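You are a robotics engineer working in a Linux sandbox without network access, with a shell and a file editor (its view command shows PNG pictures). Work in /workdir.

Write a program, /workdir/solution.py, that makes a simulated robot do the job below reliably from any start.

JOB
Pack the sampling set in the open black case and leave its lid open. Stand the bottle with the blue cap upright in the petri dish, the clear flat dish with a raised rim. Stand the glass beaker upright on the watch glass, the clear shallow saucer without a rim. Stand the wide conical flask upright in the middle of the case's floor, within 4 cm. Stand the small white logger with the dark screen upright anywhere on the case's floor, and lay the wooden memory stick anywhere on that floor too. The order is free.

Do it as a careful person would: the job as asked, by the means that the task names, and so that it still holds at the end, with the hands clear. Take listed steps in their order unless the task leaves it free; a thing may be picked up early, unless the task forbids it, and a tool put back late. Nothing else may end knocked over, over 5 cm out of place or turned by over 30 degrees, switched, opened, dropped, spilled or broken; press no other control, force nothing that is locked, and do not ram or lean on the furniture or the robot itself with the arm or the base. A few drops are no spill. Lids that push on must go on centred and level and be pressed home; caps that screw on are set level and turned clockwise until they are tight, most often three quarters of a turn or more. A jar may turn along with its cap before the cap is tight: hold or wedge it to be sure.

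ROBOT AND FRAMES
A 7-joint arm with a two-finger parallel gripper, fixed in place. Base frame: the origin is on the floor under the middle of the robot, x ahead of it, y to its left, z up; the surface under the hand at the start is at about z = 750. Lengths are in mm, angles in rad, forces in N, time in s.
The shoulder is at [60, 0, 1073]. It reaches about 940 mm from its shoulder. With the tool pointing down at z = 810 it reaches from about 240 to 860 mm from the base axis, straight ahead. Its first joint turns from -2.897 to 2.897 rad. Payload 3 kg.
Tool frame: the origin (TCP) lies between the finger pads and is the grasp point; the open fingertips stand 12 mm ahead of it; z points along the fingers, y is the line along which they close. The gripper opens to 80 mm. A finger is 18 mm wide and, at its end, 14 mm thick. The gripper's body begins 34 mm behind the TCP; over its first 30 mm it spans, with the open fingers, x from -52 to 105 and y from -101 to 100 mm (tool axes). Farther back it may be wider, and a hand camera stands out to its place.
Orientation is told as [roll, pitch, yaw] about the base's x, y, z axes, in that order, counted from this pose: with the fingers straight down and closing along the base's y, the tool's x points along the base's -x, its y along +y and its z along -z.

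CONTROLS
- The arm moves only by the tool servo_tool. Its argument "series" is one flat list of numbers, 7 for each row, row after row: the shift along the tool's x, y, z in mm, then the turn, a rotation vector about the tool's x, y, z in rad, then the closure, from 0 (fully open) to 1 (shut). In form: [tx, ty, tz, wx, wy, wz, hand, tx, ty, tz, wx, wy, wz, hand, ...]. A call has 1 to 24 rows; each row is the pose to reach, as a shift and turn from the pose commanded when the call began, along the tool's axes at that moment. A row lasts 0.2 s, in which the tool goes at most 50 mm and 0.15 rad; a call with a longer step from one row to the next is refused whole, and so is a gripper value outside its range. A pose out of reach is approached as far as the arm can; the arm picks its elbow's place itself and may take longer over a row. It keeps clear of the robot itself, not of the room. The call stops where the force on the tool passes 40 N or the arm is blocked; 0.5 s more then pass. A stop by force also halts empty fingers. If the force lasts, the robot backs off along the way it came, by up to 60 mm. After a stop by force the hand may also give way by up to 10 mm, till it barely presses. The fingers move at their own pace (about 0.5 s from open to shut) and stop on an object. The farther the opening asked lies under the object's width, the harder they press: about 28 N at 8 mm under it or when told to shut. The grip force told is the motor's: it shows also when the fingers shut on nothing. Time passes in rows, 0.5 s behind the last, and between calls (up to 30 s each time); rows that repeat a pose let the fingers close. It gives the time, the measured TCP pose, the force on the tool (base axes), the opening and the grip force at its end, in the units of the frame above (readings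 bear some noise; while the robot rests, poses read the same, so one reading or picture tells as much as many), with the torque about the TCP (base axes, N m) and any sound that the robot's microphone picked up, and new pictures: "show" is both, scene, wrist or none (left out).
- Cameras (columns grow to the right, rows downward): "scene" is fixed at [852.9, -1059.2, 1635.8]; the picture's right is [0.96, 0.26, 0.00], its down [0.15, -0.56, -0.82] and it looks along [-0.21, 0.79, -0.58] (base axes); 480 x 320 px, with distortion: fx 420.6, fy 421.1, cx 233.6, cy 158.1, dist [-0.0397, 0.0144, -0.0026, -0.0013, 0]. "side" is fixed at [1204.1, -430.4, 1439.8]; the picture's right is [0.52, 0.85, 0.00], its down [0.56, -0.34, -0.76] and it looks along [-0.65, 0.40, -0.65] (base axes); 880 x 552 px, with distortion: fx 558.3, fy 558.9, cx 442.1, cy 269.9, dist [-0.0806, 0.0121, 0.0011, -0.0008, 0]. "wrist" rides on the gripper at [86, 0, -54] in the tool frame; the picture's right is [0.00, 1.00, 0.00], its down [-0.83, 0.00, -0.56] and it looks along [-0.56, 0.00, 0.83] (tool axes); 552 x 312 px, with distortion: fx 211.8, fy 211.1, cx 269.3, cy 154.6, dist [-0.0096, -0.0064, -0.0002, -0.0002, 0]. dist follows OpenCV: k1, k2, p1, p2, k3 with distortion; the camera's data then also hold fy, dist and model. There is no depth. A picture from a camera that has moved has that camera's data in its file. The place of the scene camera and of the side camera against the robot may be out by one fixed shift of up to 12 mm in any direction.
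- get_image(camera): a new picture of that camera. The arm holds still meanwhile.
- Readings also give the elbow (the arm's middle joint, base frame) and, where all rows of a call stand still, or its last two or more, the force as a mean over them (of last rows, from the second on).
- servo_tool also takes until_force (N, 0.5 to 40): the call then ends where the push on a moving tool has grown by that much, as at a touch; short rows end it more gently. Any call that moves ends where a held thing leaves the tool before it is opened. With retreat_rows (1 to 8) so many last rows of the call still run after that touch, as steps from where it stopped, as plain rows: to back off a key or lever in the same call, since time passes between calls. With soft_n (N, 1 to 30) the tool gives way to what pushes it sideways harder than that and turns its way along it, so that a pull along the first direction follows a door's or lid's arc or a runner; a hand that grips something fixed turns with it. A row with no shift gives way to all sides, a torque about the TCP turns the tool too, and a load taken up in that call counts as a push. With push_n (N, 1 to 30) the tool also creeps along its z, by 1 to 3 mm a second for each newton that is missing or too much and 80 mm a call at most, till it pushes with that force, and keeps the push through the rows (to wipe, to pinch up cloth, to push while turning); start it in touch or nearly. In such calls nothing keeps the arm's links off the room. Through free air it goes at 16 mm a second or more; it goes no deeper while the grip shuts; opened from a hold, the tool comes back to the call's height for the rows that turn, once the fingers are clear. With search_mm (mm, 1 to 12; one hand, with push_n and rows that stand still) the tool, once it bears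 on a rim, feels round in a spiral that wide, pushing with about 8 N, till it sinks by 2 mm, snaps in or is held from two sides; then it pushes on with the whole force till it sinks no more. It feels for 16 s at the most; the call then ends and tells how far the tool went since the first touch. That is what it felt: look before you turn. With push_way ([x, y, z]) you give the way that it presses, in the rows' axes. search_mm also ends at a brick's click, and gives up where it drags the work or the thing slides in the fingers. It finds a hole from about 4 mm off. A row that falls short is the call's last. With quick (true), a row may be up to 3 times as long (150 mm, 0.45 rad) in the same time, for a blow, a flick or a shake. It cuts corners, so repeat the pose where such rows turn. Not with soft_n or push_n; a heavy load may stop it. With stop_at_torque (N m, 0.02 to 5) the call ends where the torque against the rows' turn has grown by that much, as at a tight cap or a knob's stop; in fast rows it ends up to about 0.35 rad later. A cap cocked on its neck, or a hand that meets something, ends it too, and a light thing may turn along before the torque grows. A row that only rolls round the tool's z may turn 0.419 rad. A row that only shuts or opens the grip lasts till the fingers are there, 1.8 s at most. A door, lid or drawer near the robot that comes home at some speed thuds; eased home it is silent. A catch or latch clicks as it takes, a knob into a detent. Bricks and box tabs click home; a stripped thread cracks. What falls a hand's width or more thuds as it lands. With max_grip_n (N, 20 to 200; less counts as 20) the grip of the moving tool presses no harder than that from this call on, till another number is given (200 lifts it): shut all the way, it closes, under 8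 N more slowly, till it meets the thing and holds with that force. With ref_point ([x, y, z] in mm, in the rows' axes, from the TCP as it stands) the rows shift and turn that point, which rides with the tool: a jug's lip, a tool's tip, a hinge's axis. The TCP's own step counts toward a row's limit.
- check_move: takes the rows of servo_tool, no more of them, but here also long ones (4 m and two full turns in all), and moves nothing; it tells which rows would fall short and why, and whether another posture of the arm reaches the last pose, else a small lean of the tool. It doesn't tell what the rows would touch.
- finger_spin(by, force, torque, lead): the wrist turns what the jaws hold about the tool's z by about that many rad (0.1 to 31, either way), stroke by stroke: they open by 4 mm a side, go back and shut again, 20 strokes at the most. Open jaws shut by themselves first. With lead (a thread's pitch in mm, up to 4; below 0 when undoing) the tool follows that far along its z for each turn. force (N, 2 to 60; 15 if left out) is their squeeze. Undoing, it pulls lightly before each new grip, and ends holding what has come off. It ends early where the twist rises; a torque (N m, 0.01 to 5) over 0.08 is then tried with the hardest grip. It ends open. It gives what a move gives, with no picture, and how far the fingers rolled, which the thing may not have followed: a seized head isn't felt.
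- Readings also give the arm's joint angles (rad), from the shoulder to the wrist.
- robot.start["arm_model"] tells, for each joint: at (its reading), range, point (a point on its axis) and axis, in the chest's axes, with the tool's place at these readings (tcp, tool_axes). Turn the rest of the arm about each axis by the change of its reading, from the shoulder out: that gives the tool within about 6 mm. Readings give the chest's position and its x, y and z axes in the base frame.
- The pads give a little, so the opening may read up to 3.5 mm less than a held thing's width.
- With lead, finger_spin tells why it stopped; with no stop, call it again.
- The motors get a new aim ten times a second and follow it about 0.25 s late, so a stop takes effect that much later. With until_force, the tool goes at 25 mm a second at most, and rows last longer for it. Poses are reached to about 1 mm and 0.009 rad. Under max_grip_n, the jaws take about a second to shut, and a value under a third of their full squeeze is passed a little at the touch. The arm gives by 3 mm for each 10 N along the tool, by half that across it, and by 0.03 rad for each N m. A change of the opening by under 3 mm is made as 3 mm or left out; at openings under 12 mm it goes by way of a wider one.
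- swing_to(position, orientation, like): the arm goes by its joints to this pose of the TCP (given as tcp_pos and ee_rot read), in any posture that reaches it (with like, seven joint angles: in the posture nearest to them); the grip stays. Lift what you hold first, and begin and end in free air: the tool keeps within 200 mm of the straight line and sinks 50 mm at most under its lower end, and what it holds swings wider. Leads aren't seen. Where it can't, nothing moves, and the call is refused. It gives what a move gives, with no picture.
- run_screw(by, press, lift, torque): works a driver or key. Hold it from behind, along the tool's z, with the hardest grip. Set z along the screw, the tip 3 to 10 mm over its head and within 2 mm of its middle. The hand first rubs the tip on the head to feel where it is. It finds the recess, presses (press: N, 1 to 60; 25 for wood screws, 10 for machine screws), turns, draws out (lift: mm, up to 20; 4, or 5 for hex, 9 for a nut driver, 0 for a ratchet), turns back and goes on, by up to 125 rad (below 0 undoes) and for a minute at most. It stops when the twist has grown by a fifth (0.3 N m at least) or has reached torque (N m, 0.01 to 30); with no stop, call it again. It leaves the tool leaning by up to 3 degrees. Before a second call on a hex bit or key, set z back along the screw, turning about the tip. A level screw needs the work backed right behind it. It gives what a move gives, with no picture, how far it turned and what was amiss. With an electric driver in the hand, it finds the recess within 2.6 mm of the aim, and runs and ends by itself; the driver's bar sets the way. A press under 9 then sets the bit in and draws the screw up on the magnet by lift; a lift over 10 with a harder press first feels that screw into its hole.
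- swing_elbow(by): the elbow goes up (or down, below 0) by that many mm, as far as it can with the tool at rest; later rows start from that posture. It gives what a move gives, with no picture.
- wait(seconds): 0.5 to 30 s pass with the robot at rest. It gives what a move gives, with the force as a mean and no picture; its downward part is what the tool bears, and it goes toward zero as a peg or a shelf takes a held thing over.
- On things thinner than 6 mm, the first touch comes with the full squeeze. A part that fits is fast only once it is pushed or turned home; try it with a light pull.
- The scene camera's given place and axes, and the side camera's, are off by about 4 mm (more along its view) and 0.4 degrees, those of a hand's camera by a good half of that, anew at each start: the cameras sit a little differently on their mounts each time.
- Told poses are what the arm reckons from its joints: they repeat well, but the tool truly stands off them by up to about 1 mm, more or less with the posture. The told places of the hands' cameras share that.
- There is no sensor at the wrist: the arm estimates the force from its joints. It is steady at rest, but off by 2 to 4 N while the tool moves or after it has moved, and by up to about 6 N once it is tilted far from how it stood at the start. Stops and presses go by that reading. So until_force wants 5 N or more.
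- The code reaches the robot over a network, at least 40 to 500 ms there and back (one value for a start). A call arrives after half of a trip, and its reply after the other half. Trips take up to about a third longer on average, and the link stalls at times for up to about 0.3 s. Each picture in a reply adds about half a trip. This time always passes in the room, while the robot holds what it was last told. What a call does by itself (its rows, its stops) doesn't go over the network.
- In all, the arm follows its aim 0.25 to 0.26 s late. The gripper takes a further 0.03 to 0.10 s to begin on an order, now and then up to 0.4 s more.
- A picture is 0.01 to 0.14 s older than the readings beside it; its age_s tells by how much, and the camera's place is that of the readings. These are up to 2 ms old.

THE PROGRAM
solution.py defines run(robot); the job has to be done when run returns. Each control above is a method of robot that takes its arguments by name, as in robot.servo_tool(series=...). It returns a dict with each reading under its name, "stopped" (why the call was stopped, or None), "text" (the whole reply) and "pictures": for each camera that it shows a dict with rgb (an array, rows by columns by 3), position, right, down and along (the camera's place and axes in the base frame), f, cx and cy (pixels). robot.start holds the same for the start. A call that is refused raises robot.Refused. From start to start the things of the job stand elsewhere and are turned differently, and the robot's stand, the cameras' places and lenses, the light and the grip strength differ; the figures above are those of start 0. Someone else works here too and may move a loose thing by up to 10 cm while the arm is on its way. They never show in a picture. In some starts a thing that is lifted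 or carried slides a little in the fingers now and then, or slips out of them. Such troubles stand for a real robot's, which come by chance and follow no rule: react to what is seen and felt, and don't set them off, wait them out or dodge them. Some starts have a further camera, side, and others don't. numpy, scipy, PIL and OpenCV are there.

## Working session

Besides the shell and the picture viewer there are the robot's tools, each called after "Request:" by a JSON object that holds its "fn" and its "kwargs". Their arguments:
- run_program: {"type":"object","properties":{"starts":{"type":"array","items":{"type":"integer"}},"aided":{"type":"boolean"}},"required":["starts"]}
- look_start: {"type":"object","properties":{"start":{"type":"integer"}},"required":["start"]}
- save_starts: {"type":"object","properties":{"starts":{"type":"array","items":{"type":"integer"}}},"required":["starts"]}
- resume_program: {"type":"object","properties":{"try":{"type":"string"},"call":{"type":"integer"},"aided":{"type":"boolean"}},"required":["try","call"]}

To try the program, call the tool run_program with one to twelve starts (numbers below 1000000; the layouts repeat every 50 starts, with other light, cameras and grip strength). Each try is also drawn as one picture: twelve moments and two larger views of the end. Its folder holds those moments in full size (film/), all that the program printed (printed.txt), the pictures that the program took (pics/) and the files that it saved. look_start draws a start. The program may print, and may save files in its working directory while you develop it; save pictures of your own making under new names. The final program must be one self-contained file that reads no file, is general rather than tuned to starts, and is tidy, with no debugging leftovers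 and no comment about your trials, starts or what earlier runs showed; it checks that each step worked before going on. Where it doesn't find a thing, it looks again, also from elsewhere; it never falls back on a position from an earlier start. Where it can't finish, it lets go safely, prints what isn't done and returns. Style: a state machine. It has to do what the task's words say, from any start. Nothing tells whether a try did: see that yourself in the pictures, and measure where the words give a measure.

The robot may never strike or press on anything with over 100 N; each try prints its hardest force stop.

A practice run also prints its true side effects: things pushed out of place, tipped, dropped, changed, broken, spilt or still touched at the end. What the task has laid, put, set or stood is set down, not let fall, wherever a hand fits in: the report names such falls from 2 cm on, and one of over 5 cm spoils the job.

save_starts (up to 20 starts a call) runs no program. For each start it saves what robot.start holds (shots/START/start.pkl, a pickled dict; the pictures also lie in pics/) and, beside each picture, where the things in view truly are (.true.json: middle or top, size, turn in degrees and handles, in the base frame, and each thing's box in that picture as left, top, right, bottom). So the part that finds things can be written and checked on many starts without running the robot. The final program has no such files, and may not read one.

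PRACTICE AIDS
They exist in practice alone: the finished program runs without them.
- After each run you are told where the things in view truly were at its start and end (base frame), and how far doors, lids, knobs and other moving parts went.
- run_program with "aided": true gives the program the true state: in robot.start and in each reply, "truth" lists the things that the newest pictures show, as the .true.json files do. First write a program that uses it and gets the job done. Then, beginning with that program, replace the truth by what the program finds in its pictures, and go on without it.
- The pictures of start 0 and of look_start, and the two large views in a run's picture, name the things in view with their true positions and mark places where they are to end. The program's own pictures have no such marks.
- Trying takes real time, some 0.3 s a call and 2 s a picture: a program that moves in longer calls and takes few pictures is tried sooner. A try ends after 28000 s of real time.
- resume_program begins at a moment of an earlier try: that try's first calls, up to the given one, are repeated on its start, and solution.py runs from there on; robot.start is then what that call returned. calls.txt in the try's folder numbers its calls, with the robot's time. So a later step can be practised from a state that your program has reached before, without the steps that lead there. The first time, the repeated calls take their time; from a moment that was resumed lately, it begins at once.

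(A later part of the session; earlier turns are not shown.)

```bash
cd /workdir && cat src/j_job.py
```

```text
# ---------------------------------------------------------------- the job

MOST_SETBACKS = 6
FIRM_SQUEEZE, LIGHT_SQUEEZE = 11.0, 1.5


class Packer:
    """The job as a state machine: each state is a method that returns the next one, or None at the end."""

    def __init__(self, robot):
        self.arm, self.world = Arm(robot), World()
        self.scout = Scout(self.arm, self.world)
        self.setbacks, self.unreviewed, self.second_round = Counter(), set(), False
        self.kind = self.move = self.path = self.berth = self.box_home = None

    def run(self):
        state = self.survey
        while state:
            try:
                state = state()
            except Exception as error:
                print(f"The step '{state.__name__}' failed: {error!r}")
                state = self.finish if state == self.give_up else self.give_up

    def survey(self):
        """Find the furniture and the things to pack."""
        if not self.scout.find_furniture():
            return self.finish
        self.scout.find_vessels()
        self.scout.find_small_things()
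        self.world.unseen = []
        return self.inspect_case

    def inspect_case(self):
        """Find the dishes, and see whether the black box leaves room for the vessels."""
        self.arm.jaws(FULL_OPENING)
        self.scout.find_in_case()
        if not box_in_the_way(self.world) or self.setbacks[BOX] >= 2:
            return self.choose
        if not self.setbacks[BOX]:
            self.box_home = self.world.spots[BOX].copy()
        self.kind = BOX
        self.setbacks[BOX] += 1
        if not Footprint(self.world.box).on_side:
            return self.push_box
        self.move = plan_box_shift(self.world, self.box_home, self.arm.joints, self.arm.opening)
        return self.approach if self.move else self.choose

    def push_box(self):
        """Push the flat box a little off the middle with shut fingers."""
        arm, plan = self.arm, plan_box_push(self.world, self.box_home, self.arm.joints)
        if not plan:
            return self.choose
        swings, (over, _, before, pushed) = plan
        arm.jaws(0)
        if arm.swing(swings):
            if arm.slide((before, 6), until_force=8):
                arm.slide((pushed, 3), until_force=7)
            arm.slide((before, 10), (over, 12))
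        return self.inspect_case

    def choose(self):
        """Take up the first thing that is still to be packed and can be."""
        world, hand = self.world, (self.arm.joints, self.arm.opening)
        world.returning.clear()
        for kind in world.unpacked():
            self.kind = kind
            if self.setbacks[kind] > MOST_SETBACKS:
                continue
            if kind not in world.spots:
                return self.search
            if not world.has_berth(kind):
                continue
            if kind is BEAKER and not self.scout.spout_known:
                return self.examine
            self.move = plan_picking(world, kind, *hand) or plan_freeing(world, kind, *hand)
            if self.move:
                return self.approach
        return self.review

    def search(self):
        """Look all over for a thing that hasn't been found."""
        self.setbacks[self.kind] += 1 if self.scout.find_anywhere(self.kind) else MOST_SETBACKS + 1
        if self.world.in_place(self.kind):
            self.world.packed.add(self.kind)
        return self.choose

    def examine(self):
        """Find the beaker's spout, since the open fingers only fit beside it."""
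        return self.choose if self.scout.find_spout() else self.relocate

    def approach(self):
        """Bring the open hand before the thing, seeing on the way that it is still there."""
        arm, kind = self.arm, self.kind
        arm.jaws(max(arm.asked, self.move.grip.opening))
        demands = (0.2, 5) if self.setbacks[kind] else (0.3, 4)
        if not arm.swing(self.move.swings) or (kind is not BOX and not self.scout.confirm(kind, arm.view(), *demands)):
            return self.relocate
        arm.jaws(self.move.grip.opening)
        stance = stance_at(self.world.spots[kind], self.move.held)
        if arm.slide((backed_off(stance, 32), 5), until_force=8) and (kind is BOX or self.scout.shows(kind, arm.view(), 0.15, 6)):
            return self.grasp
        arm.slide((backed_off(stance, APPROACH), 12))
        return self.relocate

    def relocate(self):
        """Look for a thing that may not be where it was thought to be."""
        world, kind = self.world, self.kind
        if kind is BOX:
            return self.inspect_case
        self.setbacks[kind] += 1
        if not self.scout.find_again(kind, world.spots[kind]):
            del world.spots[kind]
        elif world.in_place(kind):
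            world.packed.add(kind)
        return self.choose

    def grasp(self):
        """Seat the thing in the hand and lift it with an eased grip, which won't flick it away should it slip."""
        arm, stance = self.arm, stance_at(self.world.spots[self.kind], self.move.held)
        arm.slide((stance, 5), until_force=7)
        if np.linalg.norm(arm.tool[:3, 3] - stance[:3]) < 3:
            arm.jaws(self.move.grip.width - FIRM_SQUEEZE)
            arm.jaws(max(arm.opening - LIGHT_SQUEEZE, 0))
            if self.holding() and arm.slide((shifted(stance, LIFT * UP), 8)) and self.holding():
                return self.try_hold
        self.world.failed_grips.append(self.move.grip)
        return self.release

    def try_hold(self):
        """See how the lifted thing sits in the hand; if it has slid far, stand it down to take it anew."""
        if self.kind is not BOX and self.note_slide(self.arm.view()) > 8 and self.setbacks[self.kind] < MOST_SETBACKS - 2:
            self.touch_down(self.world.spots[self.kind][2] + self.move.held[2])
            return self.release
        return self.hoist if self.move.shift is None else self.shift

    def shift(self):
        """Take the thing a short way and stand it down again, or back where it was if that is blocked."""
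        (*track, low), lifted = self.move.shift, self.arm.stance
        self.arm.slide(*[(stance, 5) for stance in track], until_force=10)
        if not self.touch_down(low[2]) and self.holding():
            self.arm.slide((lifted, 5))
            self.touch_down(lifted[2] - LIFT)
        return self.release if self.holding() else self.recover

    def release(self):
        """Let go of a thing that isn't packed yet."""
        if self.holding():
            self.world.spots[self.kind][:2] = self.held_frame()[:2, 3]
        self.let_go()
        return self.relocate

    def hoist(self):
        """Raise the thing gently from among its neighbours."""
        self.arm.slide((plan_hoist(self.world, self.kind, self.move, self.arm.joints), 8))
        return self.carry if self.holding() else self.recover

    def carry(self):
        """Swing the thing over its berth."""
        plan = plan_placing(self.world, self.kind, self.move.held, self.move.grip, self.arm.joints)
        if not plan:
            return self.turn_back
        swings, self.path, self.berth = plan
        arrived = self.arm.swing(swings)
        if not self.holding():
            return self.recover
        return self.aim if arrived else self.retry

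    def aim(self):
        """See that the thing hasn't slid in the hand and that its dish is still below."""
        view, dish = self.arm.view(), DISH_FOR.get(self.kind)
        slid = self.note_slide(view)
        gone = dish and self.scout.finds_elsewhere(dish, [view], placed(self.kind.solids, self.held_frame()))
        return self.retry if slid or gone else self.set_down

    def set_down(self):
        """Lower the thing till it touches, and let go if that is on its berth."""
        arm, low = self.arm, self.path[SET_STEP]
        arm.slide(*[(stance, 5) for stance in self.path[1:4]], until_force=7)
        down = self.touch_down(low[2])
        if not self.holding():
            return self.recover
        if not down and not self.world.returning:
            self.note_slide(arm.view())
            if self.held_frame()[2, 3] > self.berth[2] + 8:
                arm.slide((self.path[0], 8))
                return self.retry
        self.world.spots[self.kind] = np.append(self.held_frame()[:2, 3], self.berth[2:])
        self.world.fallen.discard(self.kind)
        self.scout.evidence[self.kind] = []
        self.let_go()
        self.unreviewed = {*PACKING_ORDER, *SEAT}
        return self.check

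    def retry(self):
        """Go for the berth again with what is known now, unless that has failed too often."""
        self.setbacks[self.kind] += 1
        return self.turn_back if self.setbacks[self.kind] > MOST_SETBACKS + 3 * len(self.world.returning) else self.carry

    def turn_back(self):
        """Take a thing that can't be packed back to where it stood, or else stand it straight down."""
        if not self.world.returning:
            self.world.returning.add(self.kind)
            self.setbacks[self.kind] += 2
            return self.carry
        self.stand_down()
        return self.release

    def check(self):
        """See that the thing stands where it should."""
        if self.scout.confirm(self.kind, self.arm.view(), 0.25, 6) and self.world.in_place(self.kind):
            self.world.packed.add(self.kind)
            return self.choose
        return self.relocate

    def recover(self):
        """Look for a thing that has slipped out of the hand."""
        self.world.fallen.add(self.kind)
        below = Chart(self.held_frame()[:2, 3], 0, 1)
        self.world.spots[self.kind] = np.append(below.points(self.world.ground(below)), 0)
        self.arm.jaws(FULL_OPENING)
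        return self.relocate

    def review(self):
        """Look the case over from above, and see to any packed thing that doesn't show in its place."""
        world, scout = self.world, self.scout
        doubtful, dishes = self.unreviewed & world.packed, self.unreviewed & set(SEAT) & set(world.spots)
        self.arm.jaws(FULL_OPENING)
        views = []
        for views in scout.tour(world.case, CASE_STOPS, 2) if doubtful else ():
            doubtful = {kind for kind in doubtful if not any(scout.confirm(kind, view, 0.3, 4) for view in views[::-1])}
            if not doubtful:
                break
        for dish in dishes if views else ():
            scout.finds_elsewhere(dish, views)
        self.unreviewed = doubtful | {kind for kind in world.packed if not world.in_place(kind)}
        if not self.unreviewed:
            return self.finish if not world.unpacked() or self.second_round else self.start_over
        self.kind = self.unreviewed.pop()
        world.packed.remove(self.kind)
        return self.relocate

    def start_over(self):
        """Give whatever is still unpacked a few more goes, with a fresh look at its dish."""
        self.second_round = True
        for kind in self.world.unpacked():
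            self.setbacks[kind] = min(self.setbacks[kind], MOST_SETBACKS - 3)
        dishes = [dish for kind, dish in DISH_FOR.items() if kind in self.world.unpacked()]
        if dishes:
            self.scout.find_dishes_again(dishes)
        return self.choose

    def give_up(self):
        """Stand down whatever is held."""
        if self.move and self.holding():
            self.stand_down()
            self.let_go()
        return self.finish

    def finish(self):
        left = [kind.name for kind in self.world.unpacked()]
        print("Not done: " + ", ".join(left) if left else "All five things are packed.")

    def holding(self):
        arm = self.arm
        return arm.asked < arm.opening and arm.reading["finger_force"] > 2 and abs(arm.opening - self.move.grip.width) < 6

    def held_frame(self):
        return self.arm.aim @ inverse(stance_pose(self.move.held))

    def note_slide(self, view):
        """How far the picture shows the held thing to have slid, which is allowed for from here on."""
        frame = self.held_frame()
        slide = slide_in_hand(self.kind, frame, self.arm.aim, view)
        self.move = self.move._replace(held=shifted(self.move.held, -slide @ frame[:3, :3]))
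        return np.linalg.norm(slide)

    def touch_down(self, level):
        """Lower what is held till it meets its support; true if the hand is then as low as that level."""
        arm, height = self.arm, self.arm.aim[2, 3] - level
        arm.slide((moved(arm.aim, min(5 - height, 0) * UP), 3), (moved(arm.aim, -(height + 14) * UP), 1), until_force=5)
        return arm.tool[2, 3] < level + 8

    def stand_down(self):
        self.arm.slide((moved(self.arm.aim, (BENCH_Z - 40 - self.held_frame()[2, 3]) * UP), 4), until_force=7)

    def let_go(self):
        self.arm.jaws(self.move.grip.opening)
        self.arm.slide((backed_off(self.arm.stance, APPROACH), 12))


def run(robot):
    Packer(robot).run()
```

```bash
cd /workdir && cat src/e_things.py src/e_toppled.py src/g_world.py
```

```text
# ---------------------------------------------------------------- the things and how they are held

def stance_pose(stance):
    """Tool poses for stances: rows of x, y, z, yaw and tilt."""
    return pose(tool_axes(stance[..., 3], stance[..., 4]), stance[..., :3])


def stance_of(tool):
    yaw = np.arctan2(-tool[0, 1], tool[1, 1])
    return np.array([*tool[:3, 3], yaw, np.arctan2(*-(turn(2, -yaw) @ tool[:3, 2])[::2])])


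def stance_at(spot, grip):
    """The stances that take things at spots (x, y, z, yaw) by grips, which are stances in their frames."""
    spot, grip = np.asarray(spot, float), np.asarray(grip, float)
    at = spot[..., :3] + (turn(2, spot[..., 3]) @ grip[..., :3, None])[..., 0]
    return np.concatenate([at, np.stack(np.broadcast_arrays(spot[..., 3] + grip[..., 3], grip[..., 4]), -1)], -1)


def spot_frame(spot):
    return flat_pose(*np.moveaxis(np.asarray(spot, float), -1, 0))


def spot_of(frame):
    return np.array([*frame[:3, 3], yaw_of(frame)])


def shifted(stance, shift):
    shift = np.asarray(shift, float)
    return stance + np.concatenate([shift, np.zeros(shift.shape[:-1] + (stance.shape[-1] - 3,))], -1)


def backed_off(stance, distance):
    return shifted(stance, -distance * stance_pose(stance)[..., :3, 2])


class Grip:
    """One way to hold a thing: the stances that do it, the width held and how much it is disliked."""

    def __init__(self, yaws, tilt, height, width, opening, cost, back=0.0):
        yaws = np.asarray(yaws, float)
        self.stances = np.column_stack([back * np.cos(yaws), back * np.sin(yaws), np.full(len(yaws), height),
                                        yaws, np.full(len(yaws), tilt)])
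        self.width, self.opening, self.cost = width, opening, cost


class Kind:
    """A thing's looks, its shape as solids and as balls in the frame of its foot, and its grips."""

    def __init__(self, name, looks, solids, cover=None, grips=()):
        self.name, self.looks, self.solids, self.cover = name, looks, solids, cover
        self.radius, self.height = solids[0].half[:2].min(), solids[-1].frame[2, 3] + solids[-1].half[2]
        self.grips = [g for g in grips if clearance(
            apply(stance_pose(g.stances[:1]), PALM_BALLS[:, :3]), PALM_BALLS[:, 3], solids)[0] > 3]


def round_cover(*rings):
    """Balls that line a round thing, ring by ring of radius and height."""
    return np.vstack([balls(ring(r - 6, z, 16 if r > 25 else 8), 6) for r, z in rings])


def block_cover(half_x, half_y, height, radius):
    steps = [np.linspace(low + radius, high - radius, int((high - low) / (3 * radius)) + 2)
             for low, high in ((-half_x, half_x), (-half_y, half_y), (0, height))]
    return balls(np.unique(grid(*steps), axis=0), radius + 0.5)


ALL_YAWS = np.radians(np.arange(0, 360, 15))
ALONG, ACROSS = np.array([0, np.pi]), np.array([QUARTER, -QUARTER])


def tilts(*degrees):
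    return np.radians(sorted({sign * d for d in degrees for sign in (1, -1)}))


BOTTLE = Kind("bottle", BOTTLE_LOOKS, [Cone(0, 100, 35, 35), Cone(100, 116, 35, 22), Cone(116, 142, 23.5, 23.5)],
              round_cover((35, 6), (35, 24), (35, 42), (35, 60), (35, 78), (35, 96), (23.5, 122), (23.5, 136)),
              [Grip(ALL_YAWS, t, 130, 47, 76, abs(t)) for t in tilts(0, 10, 20, 30, 45, 60)])
BEAKER = Kind("beaker", BEAKER_LOOKS, [Cone(0, 95, 35.5, 35.5)],
              round_cover((35, 6), (35, 24), (35, 42), (35, 60), (35, 76), (39, 89)),
              [Grip(ALL_YAWS, t, 71 + 20 * abs(t), 69, 80, 2 * abs(t)) for t in tilts(0, 8, 15, 22, 30, 38)])
FLASK = Kind("flask", FLASK_LOOKS, [Cone(0, 14, 42, 42), Cone(14, 105, 42, 17), Cone(105, 145, 18, 18)],
             round_cover((42, 6), (40, 22), (35, 40), (29, 62), (23, 85), (18, 110), (18, 139)),
             [Grip(ALL_YAWS, t, 121 + 6 * abs(t), 35, 70, abs(t)) for t in tilts(0, 15, 30, 45, 60)])
LOGGER = Kind("logger", LOGGER_LOOKS, [Block((-34, -14, 0), (34, 14, 70)), Block((-26, -14, 70), (26, 14, 78))],
              block_cover(34, 14, 76, 6),
              [Grip(ALONG, t, 52 + 5 * abs(t), 28, 60, abs(t), np.clip(22 * t, -17, 17)) for t in tilts(0, 15, 30, 42, 52, 62, 72)]
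              + [Grip(ACROSS, t, 55, 68, 80, 0.7 + abs(t)) for t in tilts(0, 15, 30, 42, 52, 62, 72)])
STICK = Kind("wooden memory stick", STICK_LOOKS, [Block((-10.5, -32, 0), (10.5, 32, 10))], block_cover(10.5, 32, 10, 4.5),
             [Grip(yaws, t, 1.5 + 12 * np.cos(t) + 8 * abs(np.sin(t)), width, opening, cost + abs(t), back)
              for yaws, width, opening, cost, back in (
                  (ACROSS, 21, 40, 0, 0), (ACROSS, 21, 29, 0.6, 0), (ACROSS, 21, 29, 1, 20), (ACROSS, 21, 29, 1, -20),
                  (ALONG, 64, 78, 3, 0))
              for t in tilts(0, 12, 24, 36, 48)])
WHITE_STICK = Kind("white memory stick", WHITE_STICK_LOOKS, [Block((-9.5, -22.5, 0), (9.5, 22.5, 8))])
PETRI = Kind("petri dish", PETRI_LOOKS, [Cone(0, 14, 44, 44)])
WATCH_GLASS = Kind("watch glass", WATCH_GLASS_LOOKS, [Cone(0, 13, 40, 40)])
BOX = Kind("black box", None, [Block((-76, -27, 0), (76, 27, 87))], block_cover(76, 27, 87, 9),
           [Grip(ALONG, t, 70, 50, 80, abs(t)) for t in tilts(0, 15, 30)])

PACKING_ORDER = [STICK, LOGGER, BEAKER, BOTTLE, FLASK]
DISH_FOR = {BOTTLE: PETRI, BEAKER: WATCH_GLASS}
SEAT = {PETRI: 4.0, WATCH_GLASS: 9.0}


# ---------------------------------------------------------------- things that have toppled

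def dark_line(scale):
    return lambda p: (np.minimum(slid(p, -5), slid(p, 5)) - p) / scale


def pitched(*degrees):
    return turn(1, np.radians(degrees))


# For each thing, the turns in which it may have come to rest, and the parts by which it is then told.
TOPPLED_LOOKS = {
    BOTTLE: (pitched(90, 45, 68, 110), Looks([], 2, 0.55, BOTTLE_LOOKS.parts[0], (
        body(lathe((34, 1), (35, 6), (35, 96), (21, 116))), "tone", any_step(0.08)))),
    BEAKER: (pitched(88.5, 70, 108), Looks([], 2, 0.5, (body(lathe((33.5, 0.5), (35.3, 93))), "tone", any_step(0.05)),
                                           (hoop(34.1, 93.3, 24), "tone", line(0.06)), (hoop(33, 1.5, 32), "tone", dark_line(0.1)))),
    FLASK: (pitched(99, 76, 120), Looks([], 2, 0.5, (body(lathe((41.5, 0), (41.2, 8.5), (19, 100))), "tone", any_step(0.04)),
                                        (hoop(16.2, 143, 24), "tone", line(0.05)), (hoop(40.5, 1.5, 32), "tone", line(0.06)))),
    LOGGER: ([turn(0, QUARTER), turn(0, -QUARTER), turn(1, QUARTER)],
             Looks([], 2, 0.6, (LOGGER_LOOKS.parts[0][0], "tone", any_step(0.1)), LOGGER_LOOKS.parts[1])),
}


def resting(kind, rot):
    """The frame of a thing so turned that lies with its middle over the origin."""
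    middle, lowest = rot @ (kind.height / 2 * UP), (kind.cover[:, :3] @ rot[2] - kind.cover[:, 3]).min()
    return pose(rot, (-middle[0], -middle[1], -lowest))


def edge_ways(views, chart, level, solids):
    """In each cell on that level, the way in which the pictures' edges run, as a complex number of twice its angle."""
    total, sights = 0, 0.5
    for view in views:
        flat, seen = chart.lay(view, view.tone, level, solids)
        dy, dx = np.gradient(flat)
        seen = cv2.erode(seen, np.ones((3, 3)))
        ways = blur(np.dstack([dy * dy - dx * dx, -2 * dx * dy, dx * dx + dy * dy]), 0.8)
        total, sights = total + seen * (ways[..., 0] + 1j * ways[..., 1]) / (ways[..., 2] + 2e-4), sights + seen
    return total / sights


def toppled_guesses(looks, lay, layers, chart, ground):
    """The level frames in which the outlines of a thing that lies that way run most like the layers' edges."""
    points, along = np.concatenate([shape(lay, 300 * UP) for shape, _, _ in looks.parts], 1)[:2]
    levels, found = np.clip(np.round(points[:, 2] / 8), 0, len(layers) - 1), []
    for yaw in np.radians(np.arange(0, 360, 10)):
        turned, ways = points @ turn(2, yaw).T, ((along[:, 0] - 1j * along[:, 1]) * np.exp(-1j * yaw)) ** 2
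        score = sum((votes * way).real for k in np.unique(levels)
                    for votes, way in zip(chart.shifts(layers[int(k)], turned[levels == k]), ways[levels == k]))
        found += [(value, flat_pose(*chart.xy[at], ground[at], yaw)) for at, value in chart.peaks(score, 3, 25)]
    return [frame for _, frame in distinct(found, 15, 0.3, 10)]


def search_toppled(kind, views, chart, ground, solids):
    """The thing's own frame where it best fits the views as toppled, and how well."""
    (rots, looks), fits = TOPPLED_LOOKS[kind], []
    layers = [edge_ways(views, chart, ground + z, solids) for z in range(0, 112, 8)]
    for rot in rots:
        lay = resting(kind, rot)
        matcher = looks.laid(lay).matcher(solids)
        level = [fit(guess, views, matcher, LEVEL, (7, 4, 3)) for guess in toppled_guesses(looks, lay, layers, chart, ground)]
        for agreed, frame in distinct([f[::-1] for f in level], 5, 0.1, 3):
            leaning, better = fit(frame, views, matcher, TUMBLE, (7, 5, 4, 3))
            fits += [(frame @ lay, agreed), (leaning @ lay, better - 0.05)]
    return max(fits, key=lambda f: f[1])


# ---------------------------------------------------------------- what is known of the room, and how to pack it

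APPROACH, LIFT, MOST_NUDGE = 65.0, 25.0, 8.0


class World:
    """The frames of the furniture, the spots (x, y, z, yaw) of the things, and what else is in the way."""

    def __init__(self):
        self.workstation = self.case = None
        self.spots, self.packed, self.returning, self.fallen = {}, set(), set(), set()
        self.failed_grips, self.box = [], []
        self.unseen = [Block((-2000, -2000, BENCH_Z), (2000, 2000, SAFE_LEVEL))]

    def furniture(self):
        return ([BENCH] + placed(WORKSTATION, self.workstation)
                + placed(CASE_WALLS + [CASE_FLOOR, LID, LID_CATCH], self.case))

    def solids(self, without=()):
        found = self.furniture()
        for kind, spot in self.spots.items():
            if kind not in without:
                found += self.box if kind is BOX else placed(kind.solids, spot_frame(spot))
        return found + self.unseen

    def blinds(self):
        """The solids that may hide things from a camera."""
        return placed([COMPUTER, MONITOR], self.workstation) + placed(CASE_WALLS + [LID], self.case) + self.box

    def ground(self, chart, dishes=True):
        """The level on which a thing would stand in each cell."""
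        level = np.full(chart.shape, BENCH_Z)
        tops = [(KEYBOARD.placed(self.workstation), 24), (COMPUTER.placed(self.workstation), COMPUTER_TOP),
                (CASE_BODY.placed(self.case), FLOOR_Z), *[(part, 106) for part in placed(MONITOR_FOOT, self.workstation)]]
        tops += [(dish.solids[0].placed(spot_frame(self.spots[dish])), FLOOR_Z + SEAT[dish])
                 for dish in SEAT if dishes and dish in self.spots]
        for solid, top in tops:
            level[solid.distance(chart.points(solid.frame[2, 3])) < 3] = BENCH_Z + top
        return level

    def in_case(self, points):
        return apply(inverse(self.case), points)

    def unpacked(self):
        return [kind for kind in PACKING_ORDER if kind not in self.packed]

    def has_berth(self, kind):
        return kind not in DISH_FOR or DISH_FOR[kind] in self.spots

    def in_place(self, kind):
        """Whether the thing is known to stand where the job wants it, and not just to have fallen there."""
        if kind not in self.spots or kind in self.fallen or not self.has_berth(kind):
            return False
        spot = self.spots[kind]
        if kind in DISH_FOR:
            return np.linalg.norm(spot[:2] - self.spots[DISH_FOR[kind]][:2]) < 10
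        x, y, z = self.in_case(spot[None, :3])[0]
        return abs(z - FLOOR_Z) < 2 and (np.hypot(x, y) < 38 if kind is FLASK else abs(x) < 130 and abs(y) < 110)

    def berths(self, kind):
        """Places on which the thing may be stood, and the cost of each."""
        if kind in self.returning:
            return self.spots[kind][None, :3], np.zeros(1)
        if kind in DISH_FOR:
            local = np.vstack([ring(off, SEAT[DISH_FOR[kind]], 2 * off + 1) for off in (0, 2, 3, 4, 6)])
            return self.spots[DISH_FOR[kind]][:3] + local, (local[:, :2] ** 2).sum(1) / 6
        if kind is FLASK:
            local = np.vstack([ring(off, FLOOR_Z, off // 2 + 1) for off in (0, 8, 16, 23, 29, 34)])
            return apply(self.case, local), (local[:, :2] ** 2).sum(1) / 800
        local = grid(np.arange(-112, 113, 16), np.arange(-96, 97, 16), [FLOOR_Z])
        return apply(self.case, local), np.zeros(len(local))

    def kept_free(self, kind):
        """The room that the things still to come will need."""
        solids = []
        for other in (BOTTLE, BEAKER, FLASK):
            if other is not kind and other not in self.packed and self.has_berth(other):
                points, cost = self.berths(other)
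                if other is FLASK:
                    around = above(self.solids(without=[FLASK, kind]), FLOOR_LEVEL)
                    cost = cost + crowding(clearance(points[:, None] + FLASK.cover[:, :3], FLASK.cover[:, 3], around), -50)
                solids.append(Cone(0, other.height, 44, 40, pose(at=points[np.argmin(cost)])))
        return solids


def pick_ways(world, kind, grip):
    """Paths from the air into the grip and up again with the thing, and their costs."""
    stances = stance_at(world.spots[kind], grip.stances)
    paths = np.concatenate([backed_off(stances[:, None], np.linspace(APPROACH, 0, 5)[:, None]),
                            straight(stances, shifted(stances, LIFT * UP), count=2)], 1)
    space = Space(world.solids(without=[kind]), grip.opening)
    beside = Space(above(space.solids, world.spots[kind][2]), grip.opening)
    cost = crowding(beside.hand_gap(paths).min(1), 1) + np.where(space.hand_gap(stances) < 0, np.inf, 0)
    cost += grip.cost + sum((other is grip) + (other.width == grip.width) for other in world.failed_grips)
    cost += 3 * (Space([PAPER_TAG.placed(world.workstation)], grip.opening).hand_gap(stances) < 1)
    if kind is BEAKER:
        cost += np.where(np.abs(np.sin(grip.stances[:, 3])) > 0.75, np.inf, 0)
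    return paths, cost


def place_ways(world, kind, held, opening):
    """Paths that lower a thing held by that stance onto a berth and back off, their costs and the thing's spots."""
    points, cost = world.berths(kind)
    pairs = grid(np.arange(len(points)), ALL_YAWS - held[3] + yaw_of(world.case))
    index = pairs[:, 0].astype(int)
    spots, cost = np.column_stack([points[index], pairs[:, 1]]), cost[index]
    without = [kind, DISH_FOR.get(kind)]
    beside, space = above(world.solids(without), FLOOR_LEVEL), Space(world.solids(without), opening)
    others = beside if kind in DISH_FOR else beside + world.kept_free(kind)
    gap = clearance(apply(spot_frame(spots), kind.cover[:, :3]), kind.cover[:, 3], others)
    cost = cost + (2.5 * crowding(gap + MOST_NUDGE, 0) if kind in DISH_FOR else crowding(gap, 1))
    stances = stance_at(spots, held)
    keep = best_of(cost, 900)
    cost[keep] += crowding(Space(beside, opening).hand_gap(stances[keep]), 2)
    keep = keep[best_of(cost[keep], 300)]
    keep = keep[best_of(cost[keep] + space.posture_cost(stances[keep]), 40)]
    spots, stances, cost = spots[keep], stances[keep], cost[keep]
    aside = np.zeros((len(spots), 3))
    if kind in DISH_FOR:
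        aside = np.vstack([aside - 14 * world.case[:3, 1], 18 * unit((world.case[:3, 3] - spots[:, :3]) * (1, 1, 0)), aside])
        spots, stances, cost = np.tile(spots, (3, 1)), np.tile(stances, (3, 1)), np.concatenate([cost, cost + 1, cost + 2])
    down = straight(shifted(stances, 90 * UP + aside * 4 / 3), shifted(stances, 54 * UP + aside * 2 / 3),
                    shifted(stances, 18 * UP), stances, count=2)
    paths = np.concatenate([down, straight(stances, backed_off(stances, APPROACH), count=4)], 1)
    gap = Space(beside, opening, kind, held).hand_gap(down)
    blocked = (gap.min(1) < np.minimum(2, gap[:, -1] - 3)) | (space.hand_gap(paths).min(1) < 0)
    cost += np.where(blocked, np.inf, 0.4 * np.maximum(-gap, 0).sum(1))
    keep = best_of(cost, 40)
    return paths[keep], cost[keep], spots[keep]


GRIP_STEP, SET_STEP = 4, 5

# A grip, its stance in the thing's frame, the swings that lead to it, and the stances of a short shift if it is one.
Move = namedtuple("Move", "grip held swings shift")


def plan_hoist(world, kind, move, joints):
    """The stance up to which a held thing can rise straight, as far as the level at which it travels."""
    stance, space = stance_of(tool_pose(joints)), Space(world.solids(without=[kind]), move.grip.width, kind, move.held)
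    rises = np.linspace(0, max(SAFE_LEVEL - stance[2] + move.held[2], 0), 11)
    paths = shifted(stance, np.minimum.outer(rises, rises)[..., None] * UP)
    gaps, costs = space.hand_gap(paths).min(1), space.follow(joints, paths)[1]
    free = (gaps >= min(gaps[0] - 1, 12)) & (costs <= costs[0] + 0.4) & np.isfinite(costs)
    return paths[np.flatnonzero(free).max(initial=0), -1]


def plan_placing(world, kind, held, grip, joints):
    """The swings that carry a held thing over its berth, the path from there and the thing's spot; or None."""
    paths, costs, spots = place_ways(world, kind, held, grip.opening)
    space = Space(world.solids(without=[kind]), grip.width, kind, held)
    index, postures, costs = space.entries(paths, costs, SET_STEP)
    route = space.route(joints, postures, costs)
    return route and (route[0], paths[index[route[1]]], spots[index[route[1]]])


def plan_picking(world, kind, joints, opening):
    """The move that fetches the thing by the best grip by which it can then be packed; or None."""
    space, options, ranked = Space(world.solids(without=[kind]), opening), [], []
    for grip in kind.grips:
        paths, cost = pick_ways(world, kind, grip)
        keep = best_of(cost, 24)
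        total = cost[keep] + space.posture_cost(paths[keep, GRIP_STEP])
        if np.isfinite(total).any():
            keep = keep[best_of(total, 14)]
            options.append((total.min(), grip, grip.stances[keep], paths[keep], cost[keep]))
    for least, grip, stances, paths, cost in sorted(options, key=lambda o: o[0]):
        if len(ranked) >= 4 and least + 1.2 > min(r[0] for r in ranked):
            break
        ways, placing, _ = place_ways(world, kind, stances[0], grip.opening)
        placing = space.entries(ways[:8], placing[:8], SET_STEP)[2]
        index, postures, cost = space.entries(paths, cost, GRIP_STEP)
        if len(placing) and len(cost):
            ranked.append((cost.min() + placing.min(), grip, stances[index], paths[index], postures, cost))
    for _, grip, stances, paths, postures, cost in sorted(ranked, key=lambda r: r[0])[:6]:
        route = Space(world.solids(), max(opening, grip.opening)).route(joints, postures, cost)
        if route:
            swings, k = route
            if plan_placing(world, kind, stances[k], grip, space.follow(postures[k], paths[k, None])[0][0]):
                return Move(grip, stances[k], swings, None)
    return None


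def plan_look(world, joints, mount, target, eye):
    """The swings that aim the hand's camera at the target from near the eye; or None."""
    space = Space(world.solids(), FULL_OPENING)
    offsets = np.random.default_rng(0).normal(0, 40, (25, 3)) * np.append(0, np.linspace(0.3, 1.6, 24))[:, None]
    eyes, costs = eye + offsets, np.linalg.norm(offsets, axis=1) / 67
    for solid in world.blinds():
        costs = costs + np.where(solid.hides(target, eyes), np.inf, 0)
    keep = best_of(costs, 25)
    along = target - eyes[keep]
    bearing, dip = np.arctan2(along[:, 1], along[:, 0]), np.arctan2(np.hypot(along[:, 0], along[:, 1]), along[:, 2])
    rolls = ALL_YAWS[::2]
    cameras = pose((turn(2, bearing) @ turn(1, dip))[:, None] @ turn(2, rolls), eyes[keep, None]).reshape(-1, 4, 4)
    tools = cameras @ inverse(mount)
    costs = np.repeat(costs[keep], len(rolls)) + crowding(space.tool_gap(tools), 22) + 0.5 * (1 + tools[:, 2, 2])
    keep = best_of(costs, 300)
    postures, reached = natural_joints(tools[keep])
    costs = np.where(reached & (space.gap(postures) > 15), costs[keep] + space.arm_cost(postures), np.inf)
    keep = best_of(costs + 0.3 * np.abs((postures - joints) / LONGEST_SWING).max(1), 30)
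    route = space.route(joints, postures[keep], costs[keep])
    return route and route[0]
```

```bash
cd /workdir && cat src/i_scout.py src/h_robot.py src/f_plan.py
```

```text
# ---------------------------------------------------------------- looking for things

# Stops of the hand's camera: what it aims at and from where, in the frame of the workstation, the case or a thing.
OVERVIEW_STOPS = [((100, -20, 0), (20, -380, 480)), ((260, -450, 0), (0, -480, 480)),
                  ((200, -300, 0), (60, -650, 520)), ((150, -150, 0), (200, -400, 500))]
BENCH_STOPS = [((x, y, 0), (x, y, z)) for x, y, z in (
    (0, -400, 440), (80, -700, 440), (230, -720, 400), (-20, -550, 330), (250, -350, 400),
    (0, -300, 350), (50, -800, 350), (330, -620, 400), (-130, -350, 400))]
COMPUTER_STOPS = [((x, 70, 110), eye) for x, eye in (
    (170, (100, -60, 340)), (170, (260, -60, 340)), (80, (40, -20, 300)), (260, (220, -20, 290)), (170, (170, 20, 330)))]
CASE_STOPS = [((0, 20, 10), eye) for eye in (
    (-150, -40, 330), (0, -170, 330), (150, -40, 330), (0, -10, 340), (-130, -130, 290), (130, -130, 290))]
CLOSE_STOPS = [((0, 0, 40), eye) for eye in (
    (-70, 70, 300), (-70, -70, 300), (20, 0, 330), (-160, 0, 270), (30, 130, 320), (30, -130, 320), (-40, 0, 430))]
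SPOUT_STOPS = [((0, 0, 100), (0, 0, z)) for z in (260, 320, 400)]


def slide_in_hand(kind, frame, tool, view):
    """The way by which a held thing has slid from that frame; nothing unless the picture shows it clearly."""
    matcher, across = kind.looks.matcher(), tool[:3, 1]
    guesses = [moved(frame, aside * np.cross(across, UP) - down * UP) for aside, down in grid(range(-12, 13, 6), range(0, 37, 6))]
    fits = [fit(guess, [view], matcher, SHIFT, (9, 6, 3)) for guess in guesses]
    slides = np.array([found[:3, 3] - frame[:3, 3] for found, _ in fits])
    agreed = np.array([agreed for _, agreed in fits]) * (np.abs(slides @ across) < 6) * (slides[:, 2] < 5)
    far = np.linalg.norm(slides - np.outer(slides @ across, across), axis=1) > 6
    unmoved = np.max(agreed[~far], initial=fit(frame, [view], matcher, SHIFT, (4, 3))[1])
    best = np.argmax(agreed)
    return (slides[best] - slides[best] @ across * across) * (agreed[best] > max(unmoved + 0.1, 0.3))


class Scout:
    """Finds the things, taking the hand's camera to where it needs pictures from."""

    def __init__(self, arm, world):
        self.arm, self.world = arm, world
        self.evidence, self.spout_known = {}, False

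    def find_furniture(self):
        """Find the workstation and the case, looking again from high above the bench while they show poorly."""
        world, views = self.world, self.arm.views_in(self.arm.robot.start)
        for stops in ([], OVERVIEW_STOPS[:2], OVERVIEW_STOPS[2:]):
            views += next(self.tour(world.workstation, stops, 2), [])
            world.workstation, first = find_workstation(views)
            world.case, second = find_case(views, world.workstation)
            if min(first, second) > 0.33:
                return True
        return min(first, second) > 0.2

    def refit_furniture(self, views):
        world = self.world
        for name, hulls, blocks in (("case", CASE_HULLS, [CASE_BODY, LID]), ("workstation", WORKSTATION_HULLS, [COMPUTER, KEYBOARD])):
            others = world.blinds()[:2] if name == "case" else placed([CASE_BODY, LID], world.case)
            frame, agreed = fit(getattr(world, name), views, dark_outline(hulls, blocks, others + world.box), LEVEL, (8, 5, 3))
            if agreed > 0.3:
                setattr(world, name, frame)

    def tour(self, frame, stops, least):
        """Look from the stops in turn; from the least number on, yield the pictures taken so far."""
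        views = []
        for stop in stops:
            swings = plan_look(self.world, self.arm.joints, self.arm.mount, *apply(frame, stop))
            if swings is not None and self.arm.swing(swings):
                views.append(self.arm.view())
                if len(views) >= least:
                    yield views
        if 0 < len(views) < least:
            yield views

    def seek(self, kind, views, middle, reach, level=None, least=None, blinds=()):
        """Search the pictures for the thing, within reach of the middle and on that level if one is given."""
        world, chart = self.world, Chart(middle, reach, 1.5 if kind in SEAT else 2)
        ground = world.ground(chart, dishes=kind not in SEAT)
        allowed = np.ones(chart.shape, bool) if level is None else ground == level
        for other, spot in world.spots.items():
            if other is not kind and ((other in SEAT) == (kind in SEAT) or other is FLASK):
                allowed &= np.linalg.norm(chart.xy - spot[:2], axis=-1) > other.radius + kind.radius - 6
        frame, agreed = kind.looks.search(views, chart, ground, allowed, [*world.blinds(), *blinds])
        if agreed < (least or kind.looks.least):
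            return False
        self.evidence[kind], world.spots[kind] = list(views), spot_of(frame)
        self.spout_known &= kind is not BEAKER
        return True

    def seek_missing(self, kinds, *where):
        """Seek those of the kinds that aren't known yet; true once all are."""
        return all([kind in self.world.spots or self.seek(kind, *where) for kind in kinds])

    def find_vessels(self):
        for views in self.tour(self.world.workstation, BENCH_STOPS, 2):
            self.refit_furniture(views)
            middle = apply(self.world.workstation, [(150, -530, 0)])[0]
            if self.seek_missing([BOTTLE, BEAKER, FLASK], views[-3:], middle, 520, BENCH_Z):
                break

    def find_small_things(self):
        middle = apply(self.world.workstation, [(170, 110, 0)])[0]
        for views in self.tour(self.world.workstation, COMPUTER_STOPS, 2):
            where = views[-3:], middle, 230, BENCH_Z + COMPUTER_TOP
            if self.seek_missing([LOGGER, STICK], *where):
                self.seek(WHITE_STICK, *where)
                break

    def find_in_case(self):
        """Find the dishes, and the black box if it is in the case."""
        world = self.world
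        for views in self.tour(world.case, CASE_STOPS, 4):
            self.refit_furniture(views)
            world.spots.pop(BOX, None)
            world.box, agreed = find_box(views, world.case)
            if world.box:
                world.spots[BOX] = Footprint(world.box).spot
            if self.seek_dishes(list(SEAT), views) and abs(agreed - BOX_LEAST) > 0.05:
                break

    def seek_dishes(self, dishes, views):
        """Seek the dishes afresh, a plainly seen watch glass first, since it could pass for the petri dish."""
        where = views[-4:], self.world.case[:2, 3], 180, FLOOR_LEVEL
        for dish in dishes:
            self.world.spots.pop(dish, None)
        if WATCH_GLASS in dishes:
            self.seek(WATCH_GLASS, *where, least=0.7)
        return self.seek_missing(dishes, *where)

    def find_dishes_again(self, dishes):
        return any(self.seek_dishes(dishes, views) for views in self.tour(self.world.case, CASE_STOPS, 4))

    def find_again(self, kind, near):
        """Look from above for a thing that should be near that point; true if it is found."""
        frame = flat_pose(*near[:3], np.arctan2(near[1], near[0]))
        return any(self.seek(kind, views[-3:], near, 170) for views in self.tour(frame, CLOSE_STOPS, 2))

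    def find_anywhere(self, kind):
        """Look for a thing on the bench, on the computer and in the case; true if it is found."""
        world = self.world
        for frame, stops, reach in ((world.case, CASE_STOPS, 260), (world.workstation, BENCH_STOPS, 300),
                                    (world.workstation, COMPUTER_STOPS, 300)):
            for views in self.tour(frame, stops, 2):
                middle = np.mean([view.on_level(view.centre, BENCH_Z)[0] for view in views[-2:]], 0)
                if self.seek(kind, views[-3:], middle, reach) and self.find_again(kind, world.spots.pop(kind)):
                    return True
        return False

    def finds_elsewhere(self, dish, views, blinds=()):
        """Whether the pictures show the dish's spot, but the dish clearly better at another, which is then noted."""
        world, before, solids = self.world, self.world.spots[dish], [*self.world.blinds(), *blinds]
        if any(view.sees(before[:3] + ring(dish.radius, dish.height), solids).mean() > 0.4 for view in views):
            agreed = dish.looks.refit(spot_frame(before), views, solids)[1]
            self.seek(dish, views, world.case[:2, 3], 180, FLOOR_LEVEL, max(0.45, agreed + 0.18), blinds)
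        return np.linalg.norm(world.spots[dish][:2] - before[:2]) > 3

    def shows(self, kind, view, least, leeway):
        """Whether the picture shows the thing at its spot; along the line of sight it tells little."""
        known = spot_frame(self.world.spots[kind])
        frame, agreed = kind.looks.refit(known, [view], self.world.blinds())
        off, sight = frame[:3, 3] - known[:3, 3], unit(known[:3, 3] + kind.height * UP - view.eye)
        return agreed > least and np.linalg.norm(off - 0.7 * (off @ sight) * sight) < leeway

    def confirm(self, kind, view, least, leeway):
        """Whether the picture shows the thing at its spot, which is then fitted anew to all pictures that do."""
        if not self.shows(kind, view, least, leeway):
            return False
        self.evidence[kind].append(view)
        frame = kind.looks.refit(spot_frame(self.world.spots[kind]), self.evidence[kind], self.world.blinds())[0]
        self.world.spots[kind] = spot_of(frame)
        return True

    def find_spout(self):
        """Look down on the beaker to see how it is turned; false if it is gone."""
        spots = self.world.spots
        views = next(self.tour(spot_frame(spots[BEAKER]), SPOUT_STOPS, 1), [])
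        if not all(self.confirm(BEAKER, view, 0.3, 4) for view in views):
            return False
        spots[BEAKER][3], self.spout_known = spout_yaw(spot_frame(spots[BEAKER]), self.evidence[BEAKER]), True
        return True


# ---------------------------------------------------------------- driving the robot

class Arm:
    """The robot's controls, with the last readings and the pose and opening last asked for."""

    def __init__(self, robot):
        self.robot, self.reading = robot, robot.start
        self.aim, self.asked = self.tool, FULL_OPENING
        self.mount = camera_mount(robot.start["pictures"]["wrist"], self.joints, self.tool, self.opening)

    @property
    def joints(self):
        return np.array(self.reading["joint angles"])

    @property
    def opening(self):
        return self.reading["opening"]

    @property
    def tool(self):
        return pose(Rotation.from_euler("xyz", self.reading["ee_rot"]).as_matrix() @ TOOL_DOWN, self.reading["tcp_pos"])

    @property
    def stance(self):
        return stance_of(self.aim)

    def note(self, reply, aim):
        """Take in a move's reply; true if the tool got where it was sent."""
        self.reading = reply
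        arrived = not reply["stopped"] and np.linalg.norm(self.tool[:3, 3] - aim[:3, 3]) < 5
        self.aim = aim if arrived else self.tool
        return arrived

    def swing(self, postures):
        """Go by the joints through the postures; false if that was cut short."""
        for joints in postures:
            goal = tool_pose(joints)
            angles = Rotation.from_matrix(goal[:3, :3] @ TOOL_DOWN).as_euler("xyz")
            try:
                arrived = self.note(self.robot.swing_to(position=goal[:3, 3].tolist(), orientation=angles.tolist(),
                                                        like=joints.tolist()), goal)
            except self.robot.Refused:
                arrived = self.slide(*[(tool, 25) for tool in tool_pose(segment(self.joints, joints, 9)[1:])])
            if not arrived or np.abs(self.joints - joints).max() > 0.5:
                return False
        return True

    def slide(self, *legs, **options):
        """Go straight through legs of (stance or pose, mm a row); false if that was cut short."""
        poses = [self.aim]
        for goal, pace in legs:
            goal = stance_pose(goal) if goal.ndim == 1 else goal
            way = inverse(poses[-1]) @ goal
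            count = int(max(np.linalg.norm(way[:3, 3]) / pace, np.linalg.norm(rotvec(way[:3, :3])) / 0.08) + 0.999)
            first = poses[-1]
            poses += [between(first, goal, (k + 1) / count) for k in range(count)]
        poses = poses[1:] or poses
        for chunk in range(0, len(poses), 24):
            steps = inverse(self.aim) @ np.array(poses[chunk:chunk + 24])
            closure = np.full(len(steps), 1 - self.asked / FULL_OPENING)
            series = np.column_stack([steps[:, :3, 3], rotvec(steps[:, :3, :3]), closure])
            if not self.note(self.robot.servo_tool(series=series.ravel().tolist(), **options), self.aim @ steps[-1]):
                return False
        return True

    def jaws(self, opening):
        if opening != self.asked:
            self.asked = opening
            self.slide()

    def views_in(self, reply):
        return [View(picture, self.joints, self.opening, self.tool @ self.mount if camera == "wrist" else None)
                for camera, picture in reply["pictures"].items()]

    def view(self):
        return self.views_in(self.robot.get_image(camera="wrist"))[0]


# ---------------------------------------------------------------- planning moves

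TRUNK = [Cone(-400, 130, 105, 105, pose(at=SHOULDER)), Block((-260, -190, 0), (190, 190, 745))]
HAND_CORNERS = np.vstack([balls(grid([0], [-76, 76], [-98, -60]), 30), PALM_BALLS[-3:-2]])
ARM_SLACK = 8.0
SAFE_LEVEL = BENCH_Z + 175
POSTURE_SEEDS = np.vstack([grid([0, 0.6, -0.6, 1.2, -1.2], [1]), grid([0, 0.7, -0.7], [-1])])
LONGEST_SWING = np.array([1.0, 0.9, 1.0, 0.9, 1.4, 1.2, 2.0])


def straight(*stances, count=5):
    """Evenly spaced stances along the lines through the given ones, without the first."""
    share = np.linspace(0, 1, count + 1)[1:, None]
    return np.concatenate([a[..., None, :] + share * (b - a)[..., None, :]
                           for a, b in zip(stances, stances[1:])], -2)


def crowding(gap, least):
    """The cost of coming that close to something; below the least gap it is endless."""
    return np.where(gap < least, np.inf, 10 / np.maximum(gap + 2, 1))


def best_of(costs, count):
    order = np.argsort(costs)[:count]
    return order[np.isfinite(costs[order])]


class Space:
    """The room as it stands for a hand with some opening, and with a thing held by some stance."""

    def __init__(self, solids, opening, kind=None, held=None):
        self.solids, self.cover, self.upright = list(solids), hand_balls(opening), None
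        if kind is not None:
            thing = inverse(stance_pose(held))
            self.cover = np.vstack([self.cover, balls(apply(thing, kind.cover[:, :3]), kind.cover[:, 3])])
            self.upright = thing[:3, 2]

    def tool_gap(self, tools):
        return clearance(apply(tools, self.cover[:, :3]), self.cover[:, 3], self.solids + TRUNK)

    def hand_gap(self, stances):
        return self.tool_gap(stance_pose(stances))

    def arm_gap(self, frames):
        """How far the arm stays from the room and from its own hand."""
        corners = apply(inverse(frames[..., 4, :, :]) @ frames[..., 7, :, :], HAND_CORNERS[:, :3])
        forearm = ARM_BALLS[4]
        apart = np.linalg.norm(corners[..., None, :] - forearm[:, :3], axis=-1) - HAND_CORNERS[:, 3:] - forearm[:, 3]
        return np.minimum(clearance(*arm_balls(frames), self.solids, 40 + ARM_SLACK) - ARM_SLACK, apart.min((-1, -2)) + 10)

    def gap(self, joints):
        frames = link_frames(joints)
        return np.minimum(self.arm_gap(frames), self.tool_gap(frames[..., 7, :, :]))

    def arm_cost(self, joints):
        """The cost of postures, for nearness to the room, to the joints' limits and to a straight or flipped wrist."""
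        slack = np.minimum(joints - JOINT_LOW, JOINT_HIGH - joints).min(-1)
        return (crowding(self.arm_gap(link_frames(joints)), 2) + 0.04 / (slack + 0.03)
                + 0.03 / (np.abs(joints[..., 5]) + 0.02) + 0.5 * (joints[..., 5] < 0) + 0.1 * np.abs(joints[..., 2]))

    def posture_cost(self, stances):
        """The cost of the most natural posture that reaches each stance; endless if there is none."""
        cost = np.full(len(stances), np.inf)
        goals = stance_pose(stances)
        near = np.linalg.norm(goals[:, :3, 3] - 207 * goals[:, :3, 2] - SHOULDER, axis=1) < 805
        for seed in POSTURE_SEEDS:
            todo = np.flatnonzero(near & np.isinf(cost))
            if len(todo):
                joints, reached = natural_joints(goals[todo], *seed)
                cost[todo[reached]] = self.arm_cost(joints[reached])
        return cost

    def follow(self, joints, paths):
        """The postures in which the arm ends these paths of stances, and the worst cost on the way."""
        joints = np.array(np.broadcast_to(joints, (len(paths), 7)))
        cost = np.zeros(len(paths))
        for k in range(paths.shape[1]):
            alive = np.flatnonzero(np.isfinite(cost))
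            if len(alive):
                after, reached = solve_joints(stance_pose(paths[alive, k]), joints[alive], 8)
                smooth = np.abs(after - joints[alive]).max(1) < 0.4
                joints[alive] = after
                cost[alive] = np.where(reached & smooth, np.maximum(cost[alive], self.arm_cost(after)), np.inf)
        return joints, cost

    def entries(self, paths, costs, tightest=0):
        """Postures from which the arm can follow the paths: each one's path, joints and cost."""
        index = np.tile(np.arange(len(paths)), len(POSTURE_SEEDS))
        joints, reached = natural_joints(stance_pose(paths[index, tightest]), *np.repeat(POSTURE_SEEDS, len(paths), 0).T)
        index, joints = index[reached], joints[reached]
        first, before = self.follow(joints, paths[index, tightest::-1])
        after = self.follow(joints, paths[index, tightest:])[1]
        cost = costs[index] + np.maximum(before, after)
        keep = best_of(cost, 40)
        return index[keep], first[keep], cost[keep]

    def righted(self, tools):
        """The tool poses, turned as little as it takes to hold any load upright."""
        if self.upright is None:
            return tools
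        lean = tools[:, :3, :3] @ self.upright
        axis = np.cross(lean, UP)
        axis *= (np.arccos(np.clip(lean[:, 2], -1, 1)) / (np.linalg.norm(axis, axis=1) + 1e-9))[:, None]
        return pose(from_rotvec(axis) @ tools[:, :3, :3], tools[:, :3, 3])

    def stations(self, joints, goals, count, spread, random):
        """Free postures strewn about the ways from the joints to the goals, any load upright."""
        share = np.clip(random.uniform(-0.25, 1.25, (count, 1)), 0, 1)
        seeds = joints + share * (goals[random.integers(len(goals), size=count)] - joints)
        size = spread * random.uniform(0.1, 1, (count, 1))
        seeds = np.clip(seeds + size * random.normal(0, 0.15, (count, 7)) * LONGEST_SWING, JOINT_LOW, JOINT_HIGH)
        tools = tool_pose(seeds)
        inward = (tools[:, :3, 3] - SHOULDER) * (1, 1, 0) * random.uniform(-0.1, 0.3, (count, 1))
        shift = random.normal(0, 50, (count, 3)) + random.uniform(0, 280, (count, 1)) * UP - inward
        ends = np.tile(np.vstack([joints, goals]), (3, 1))
        rises = np.repeat([60, 110, 170], len(ends) // 3)[:, None] * UP
        tools = np.vstack([moved(tools, size * shift), moved(tool_pose(ends), rises)])
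        found = solve_joints(self.righted(tools), np.vstack([seeds, ends]), 8)[0]
        for _ in range(3):
            found = solve_joints(self.righted(tool_pose(found)), found, 2)[0]
        tools = tool_pose(found)
        return found[(np.abs(self.righted(tools) - tools).max((1, 2)) < 0.03) & (self.gap(found) > 20)]

    def swing_cost(self, a, b, gap_a, gap_b):
        """The cost of going by the joints from postures a to b, whose own gaps are given."""
        share = np.linspace(0, 1, 17)[1:-1, None]
        frames = link_frames(a[:, None] + share * (b - a)[:, None])
        tools, ends = frames[..., 7, :, :], tool_pose(np.stack([a, b], 1))[..., :3, 3]
        gap = np.minimum(self.arm_gap(frames), self.tool_gap(tools))
        away = np.linalg.norm(tools[..., None, :3, 3] - ends[:, None], axis=-1)
        least = np.minimum(18, (np.stack([gap_a, gap_b], 1)[:, None] - 2 + 0.1 * away).min(-1))
        bad = (ends[..., 2].min(1) - tools[..., 2, 3].min(1) > 35) | (away.sum(-1).max(1) > away[:, 0].sum(-1) + 90)
        if self.upright is not None:
            bad |= (tools[..., 2, :3] @ self.upright).min(1) < np.cos(0.17)
        return np.where(bad, np.inf, 3 * (crowding(gap, least) - crowding(40, 0)).mean(1))

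    def skimming(self, nodes):
        """For each pair of postures, the cost of travelling low over the bench between them."""
        tools = tool_pose(nodes)
        low = SAFE_LEVEL - (apply(tools, self.cover[:, :3])[..., 2] - self.cover[:, 3]).min(1)
        depth = np.mean([np.maximum(share * low[:, None] + (1 - share) * low, 0) for share in (0.1, 0.3, 0.5, 0.7, 0.9)], 0)
        return depth * np.linalg.norm(tools[:, None, :2, 3] - tools[:, :2, 3], axis=-1) / 4000

    def route(self, joints, goals, costs):
        """The postures through which the arm swings to the most worthwhile goal, and its index; or None."""
        random = np.random.default_rng(0)
        for count, spread in ((130, 1.0), (260, 1.6), (500, 2.0), (900, 1.4)) if len(goals) else ():
            likely = goals[best_of(costs + 0.4 * np.abs((goals - joints) / LONGEST_SWING).max(1), int(8 * spread))]
            way = self.search(np.vstack([joints, goals, self.stations(joints, likely, count, spread, random)]), costs)
            if way:
                return way
        return None

    def search(self, nodes, costs):
        """The cheapest way from the first node to one of those behind it that have costs, trying few swings."""
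        gaps, goals = self.gap(nodes), np.arange(len(costs)) + 1
        apart = np.abs((nodes[:, None] - nodes) / LONGEST_SWING)
        hoped = np.where(apart.max(-1) < 1, 0.12 + 0.25 * np.linalg.norm(apart, axis=-1) ** 1.5, np.inf)
        hoped += self.skimming(nodes)
        tried, found = np.isinf(hoped) | np.eye(len(nodes), dtype=bool), None
        for batch in (15, 30, 60, 120, 200, 300, 400, 500, 600, 700, 800):
            before = dijkstra(hoped, indices=0)
            after = (dijkstra(hoped, indices=goals) + costs[:, None]).min(0)
            if np.isinf(after[0]) or (found and found[0] < after[0] + 0.1 + batch / 250):
                break
            through = np.where(tried, np.inf, before[:, None] + hoped + after)
            i, j = np.unravel_index(best_of(through.ravel(), batch), through.shape)
            if len(i):
                hoped[i, j] = hoped[j, i] = hoped[i, j] + self.swing_cost(nodes[i], nodes[j], gaps[i], gaps[j])
                tried[i, j] = tried[j, i] = True
            length, previous = dijkstra(np.where(tried, hoped, np.inf), indices=0, return_predecessors=True)
            for goal in best_of(length[goals] + costs, 1):
                way = [goals[goal]]
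                while previous[way[0]] > 0:
                    way.insert(0, previous[way[0]])
                found = length[goals[goal]] + costs[goal], nodes[way], goal
        return found and found[1:]
```

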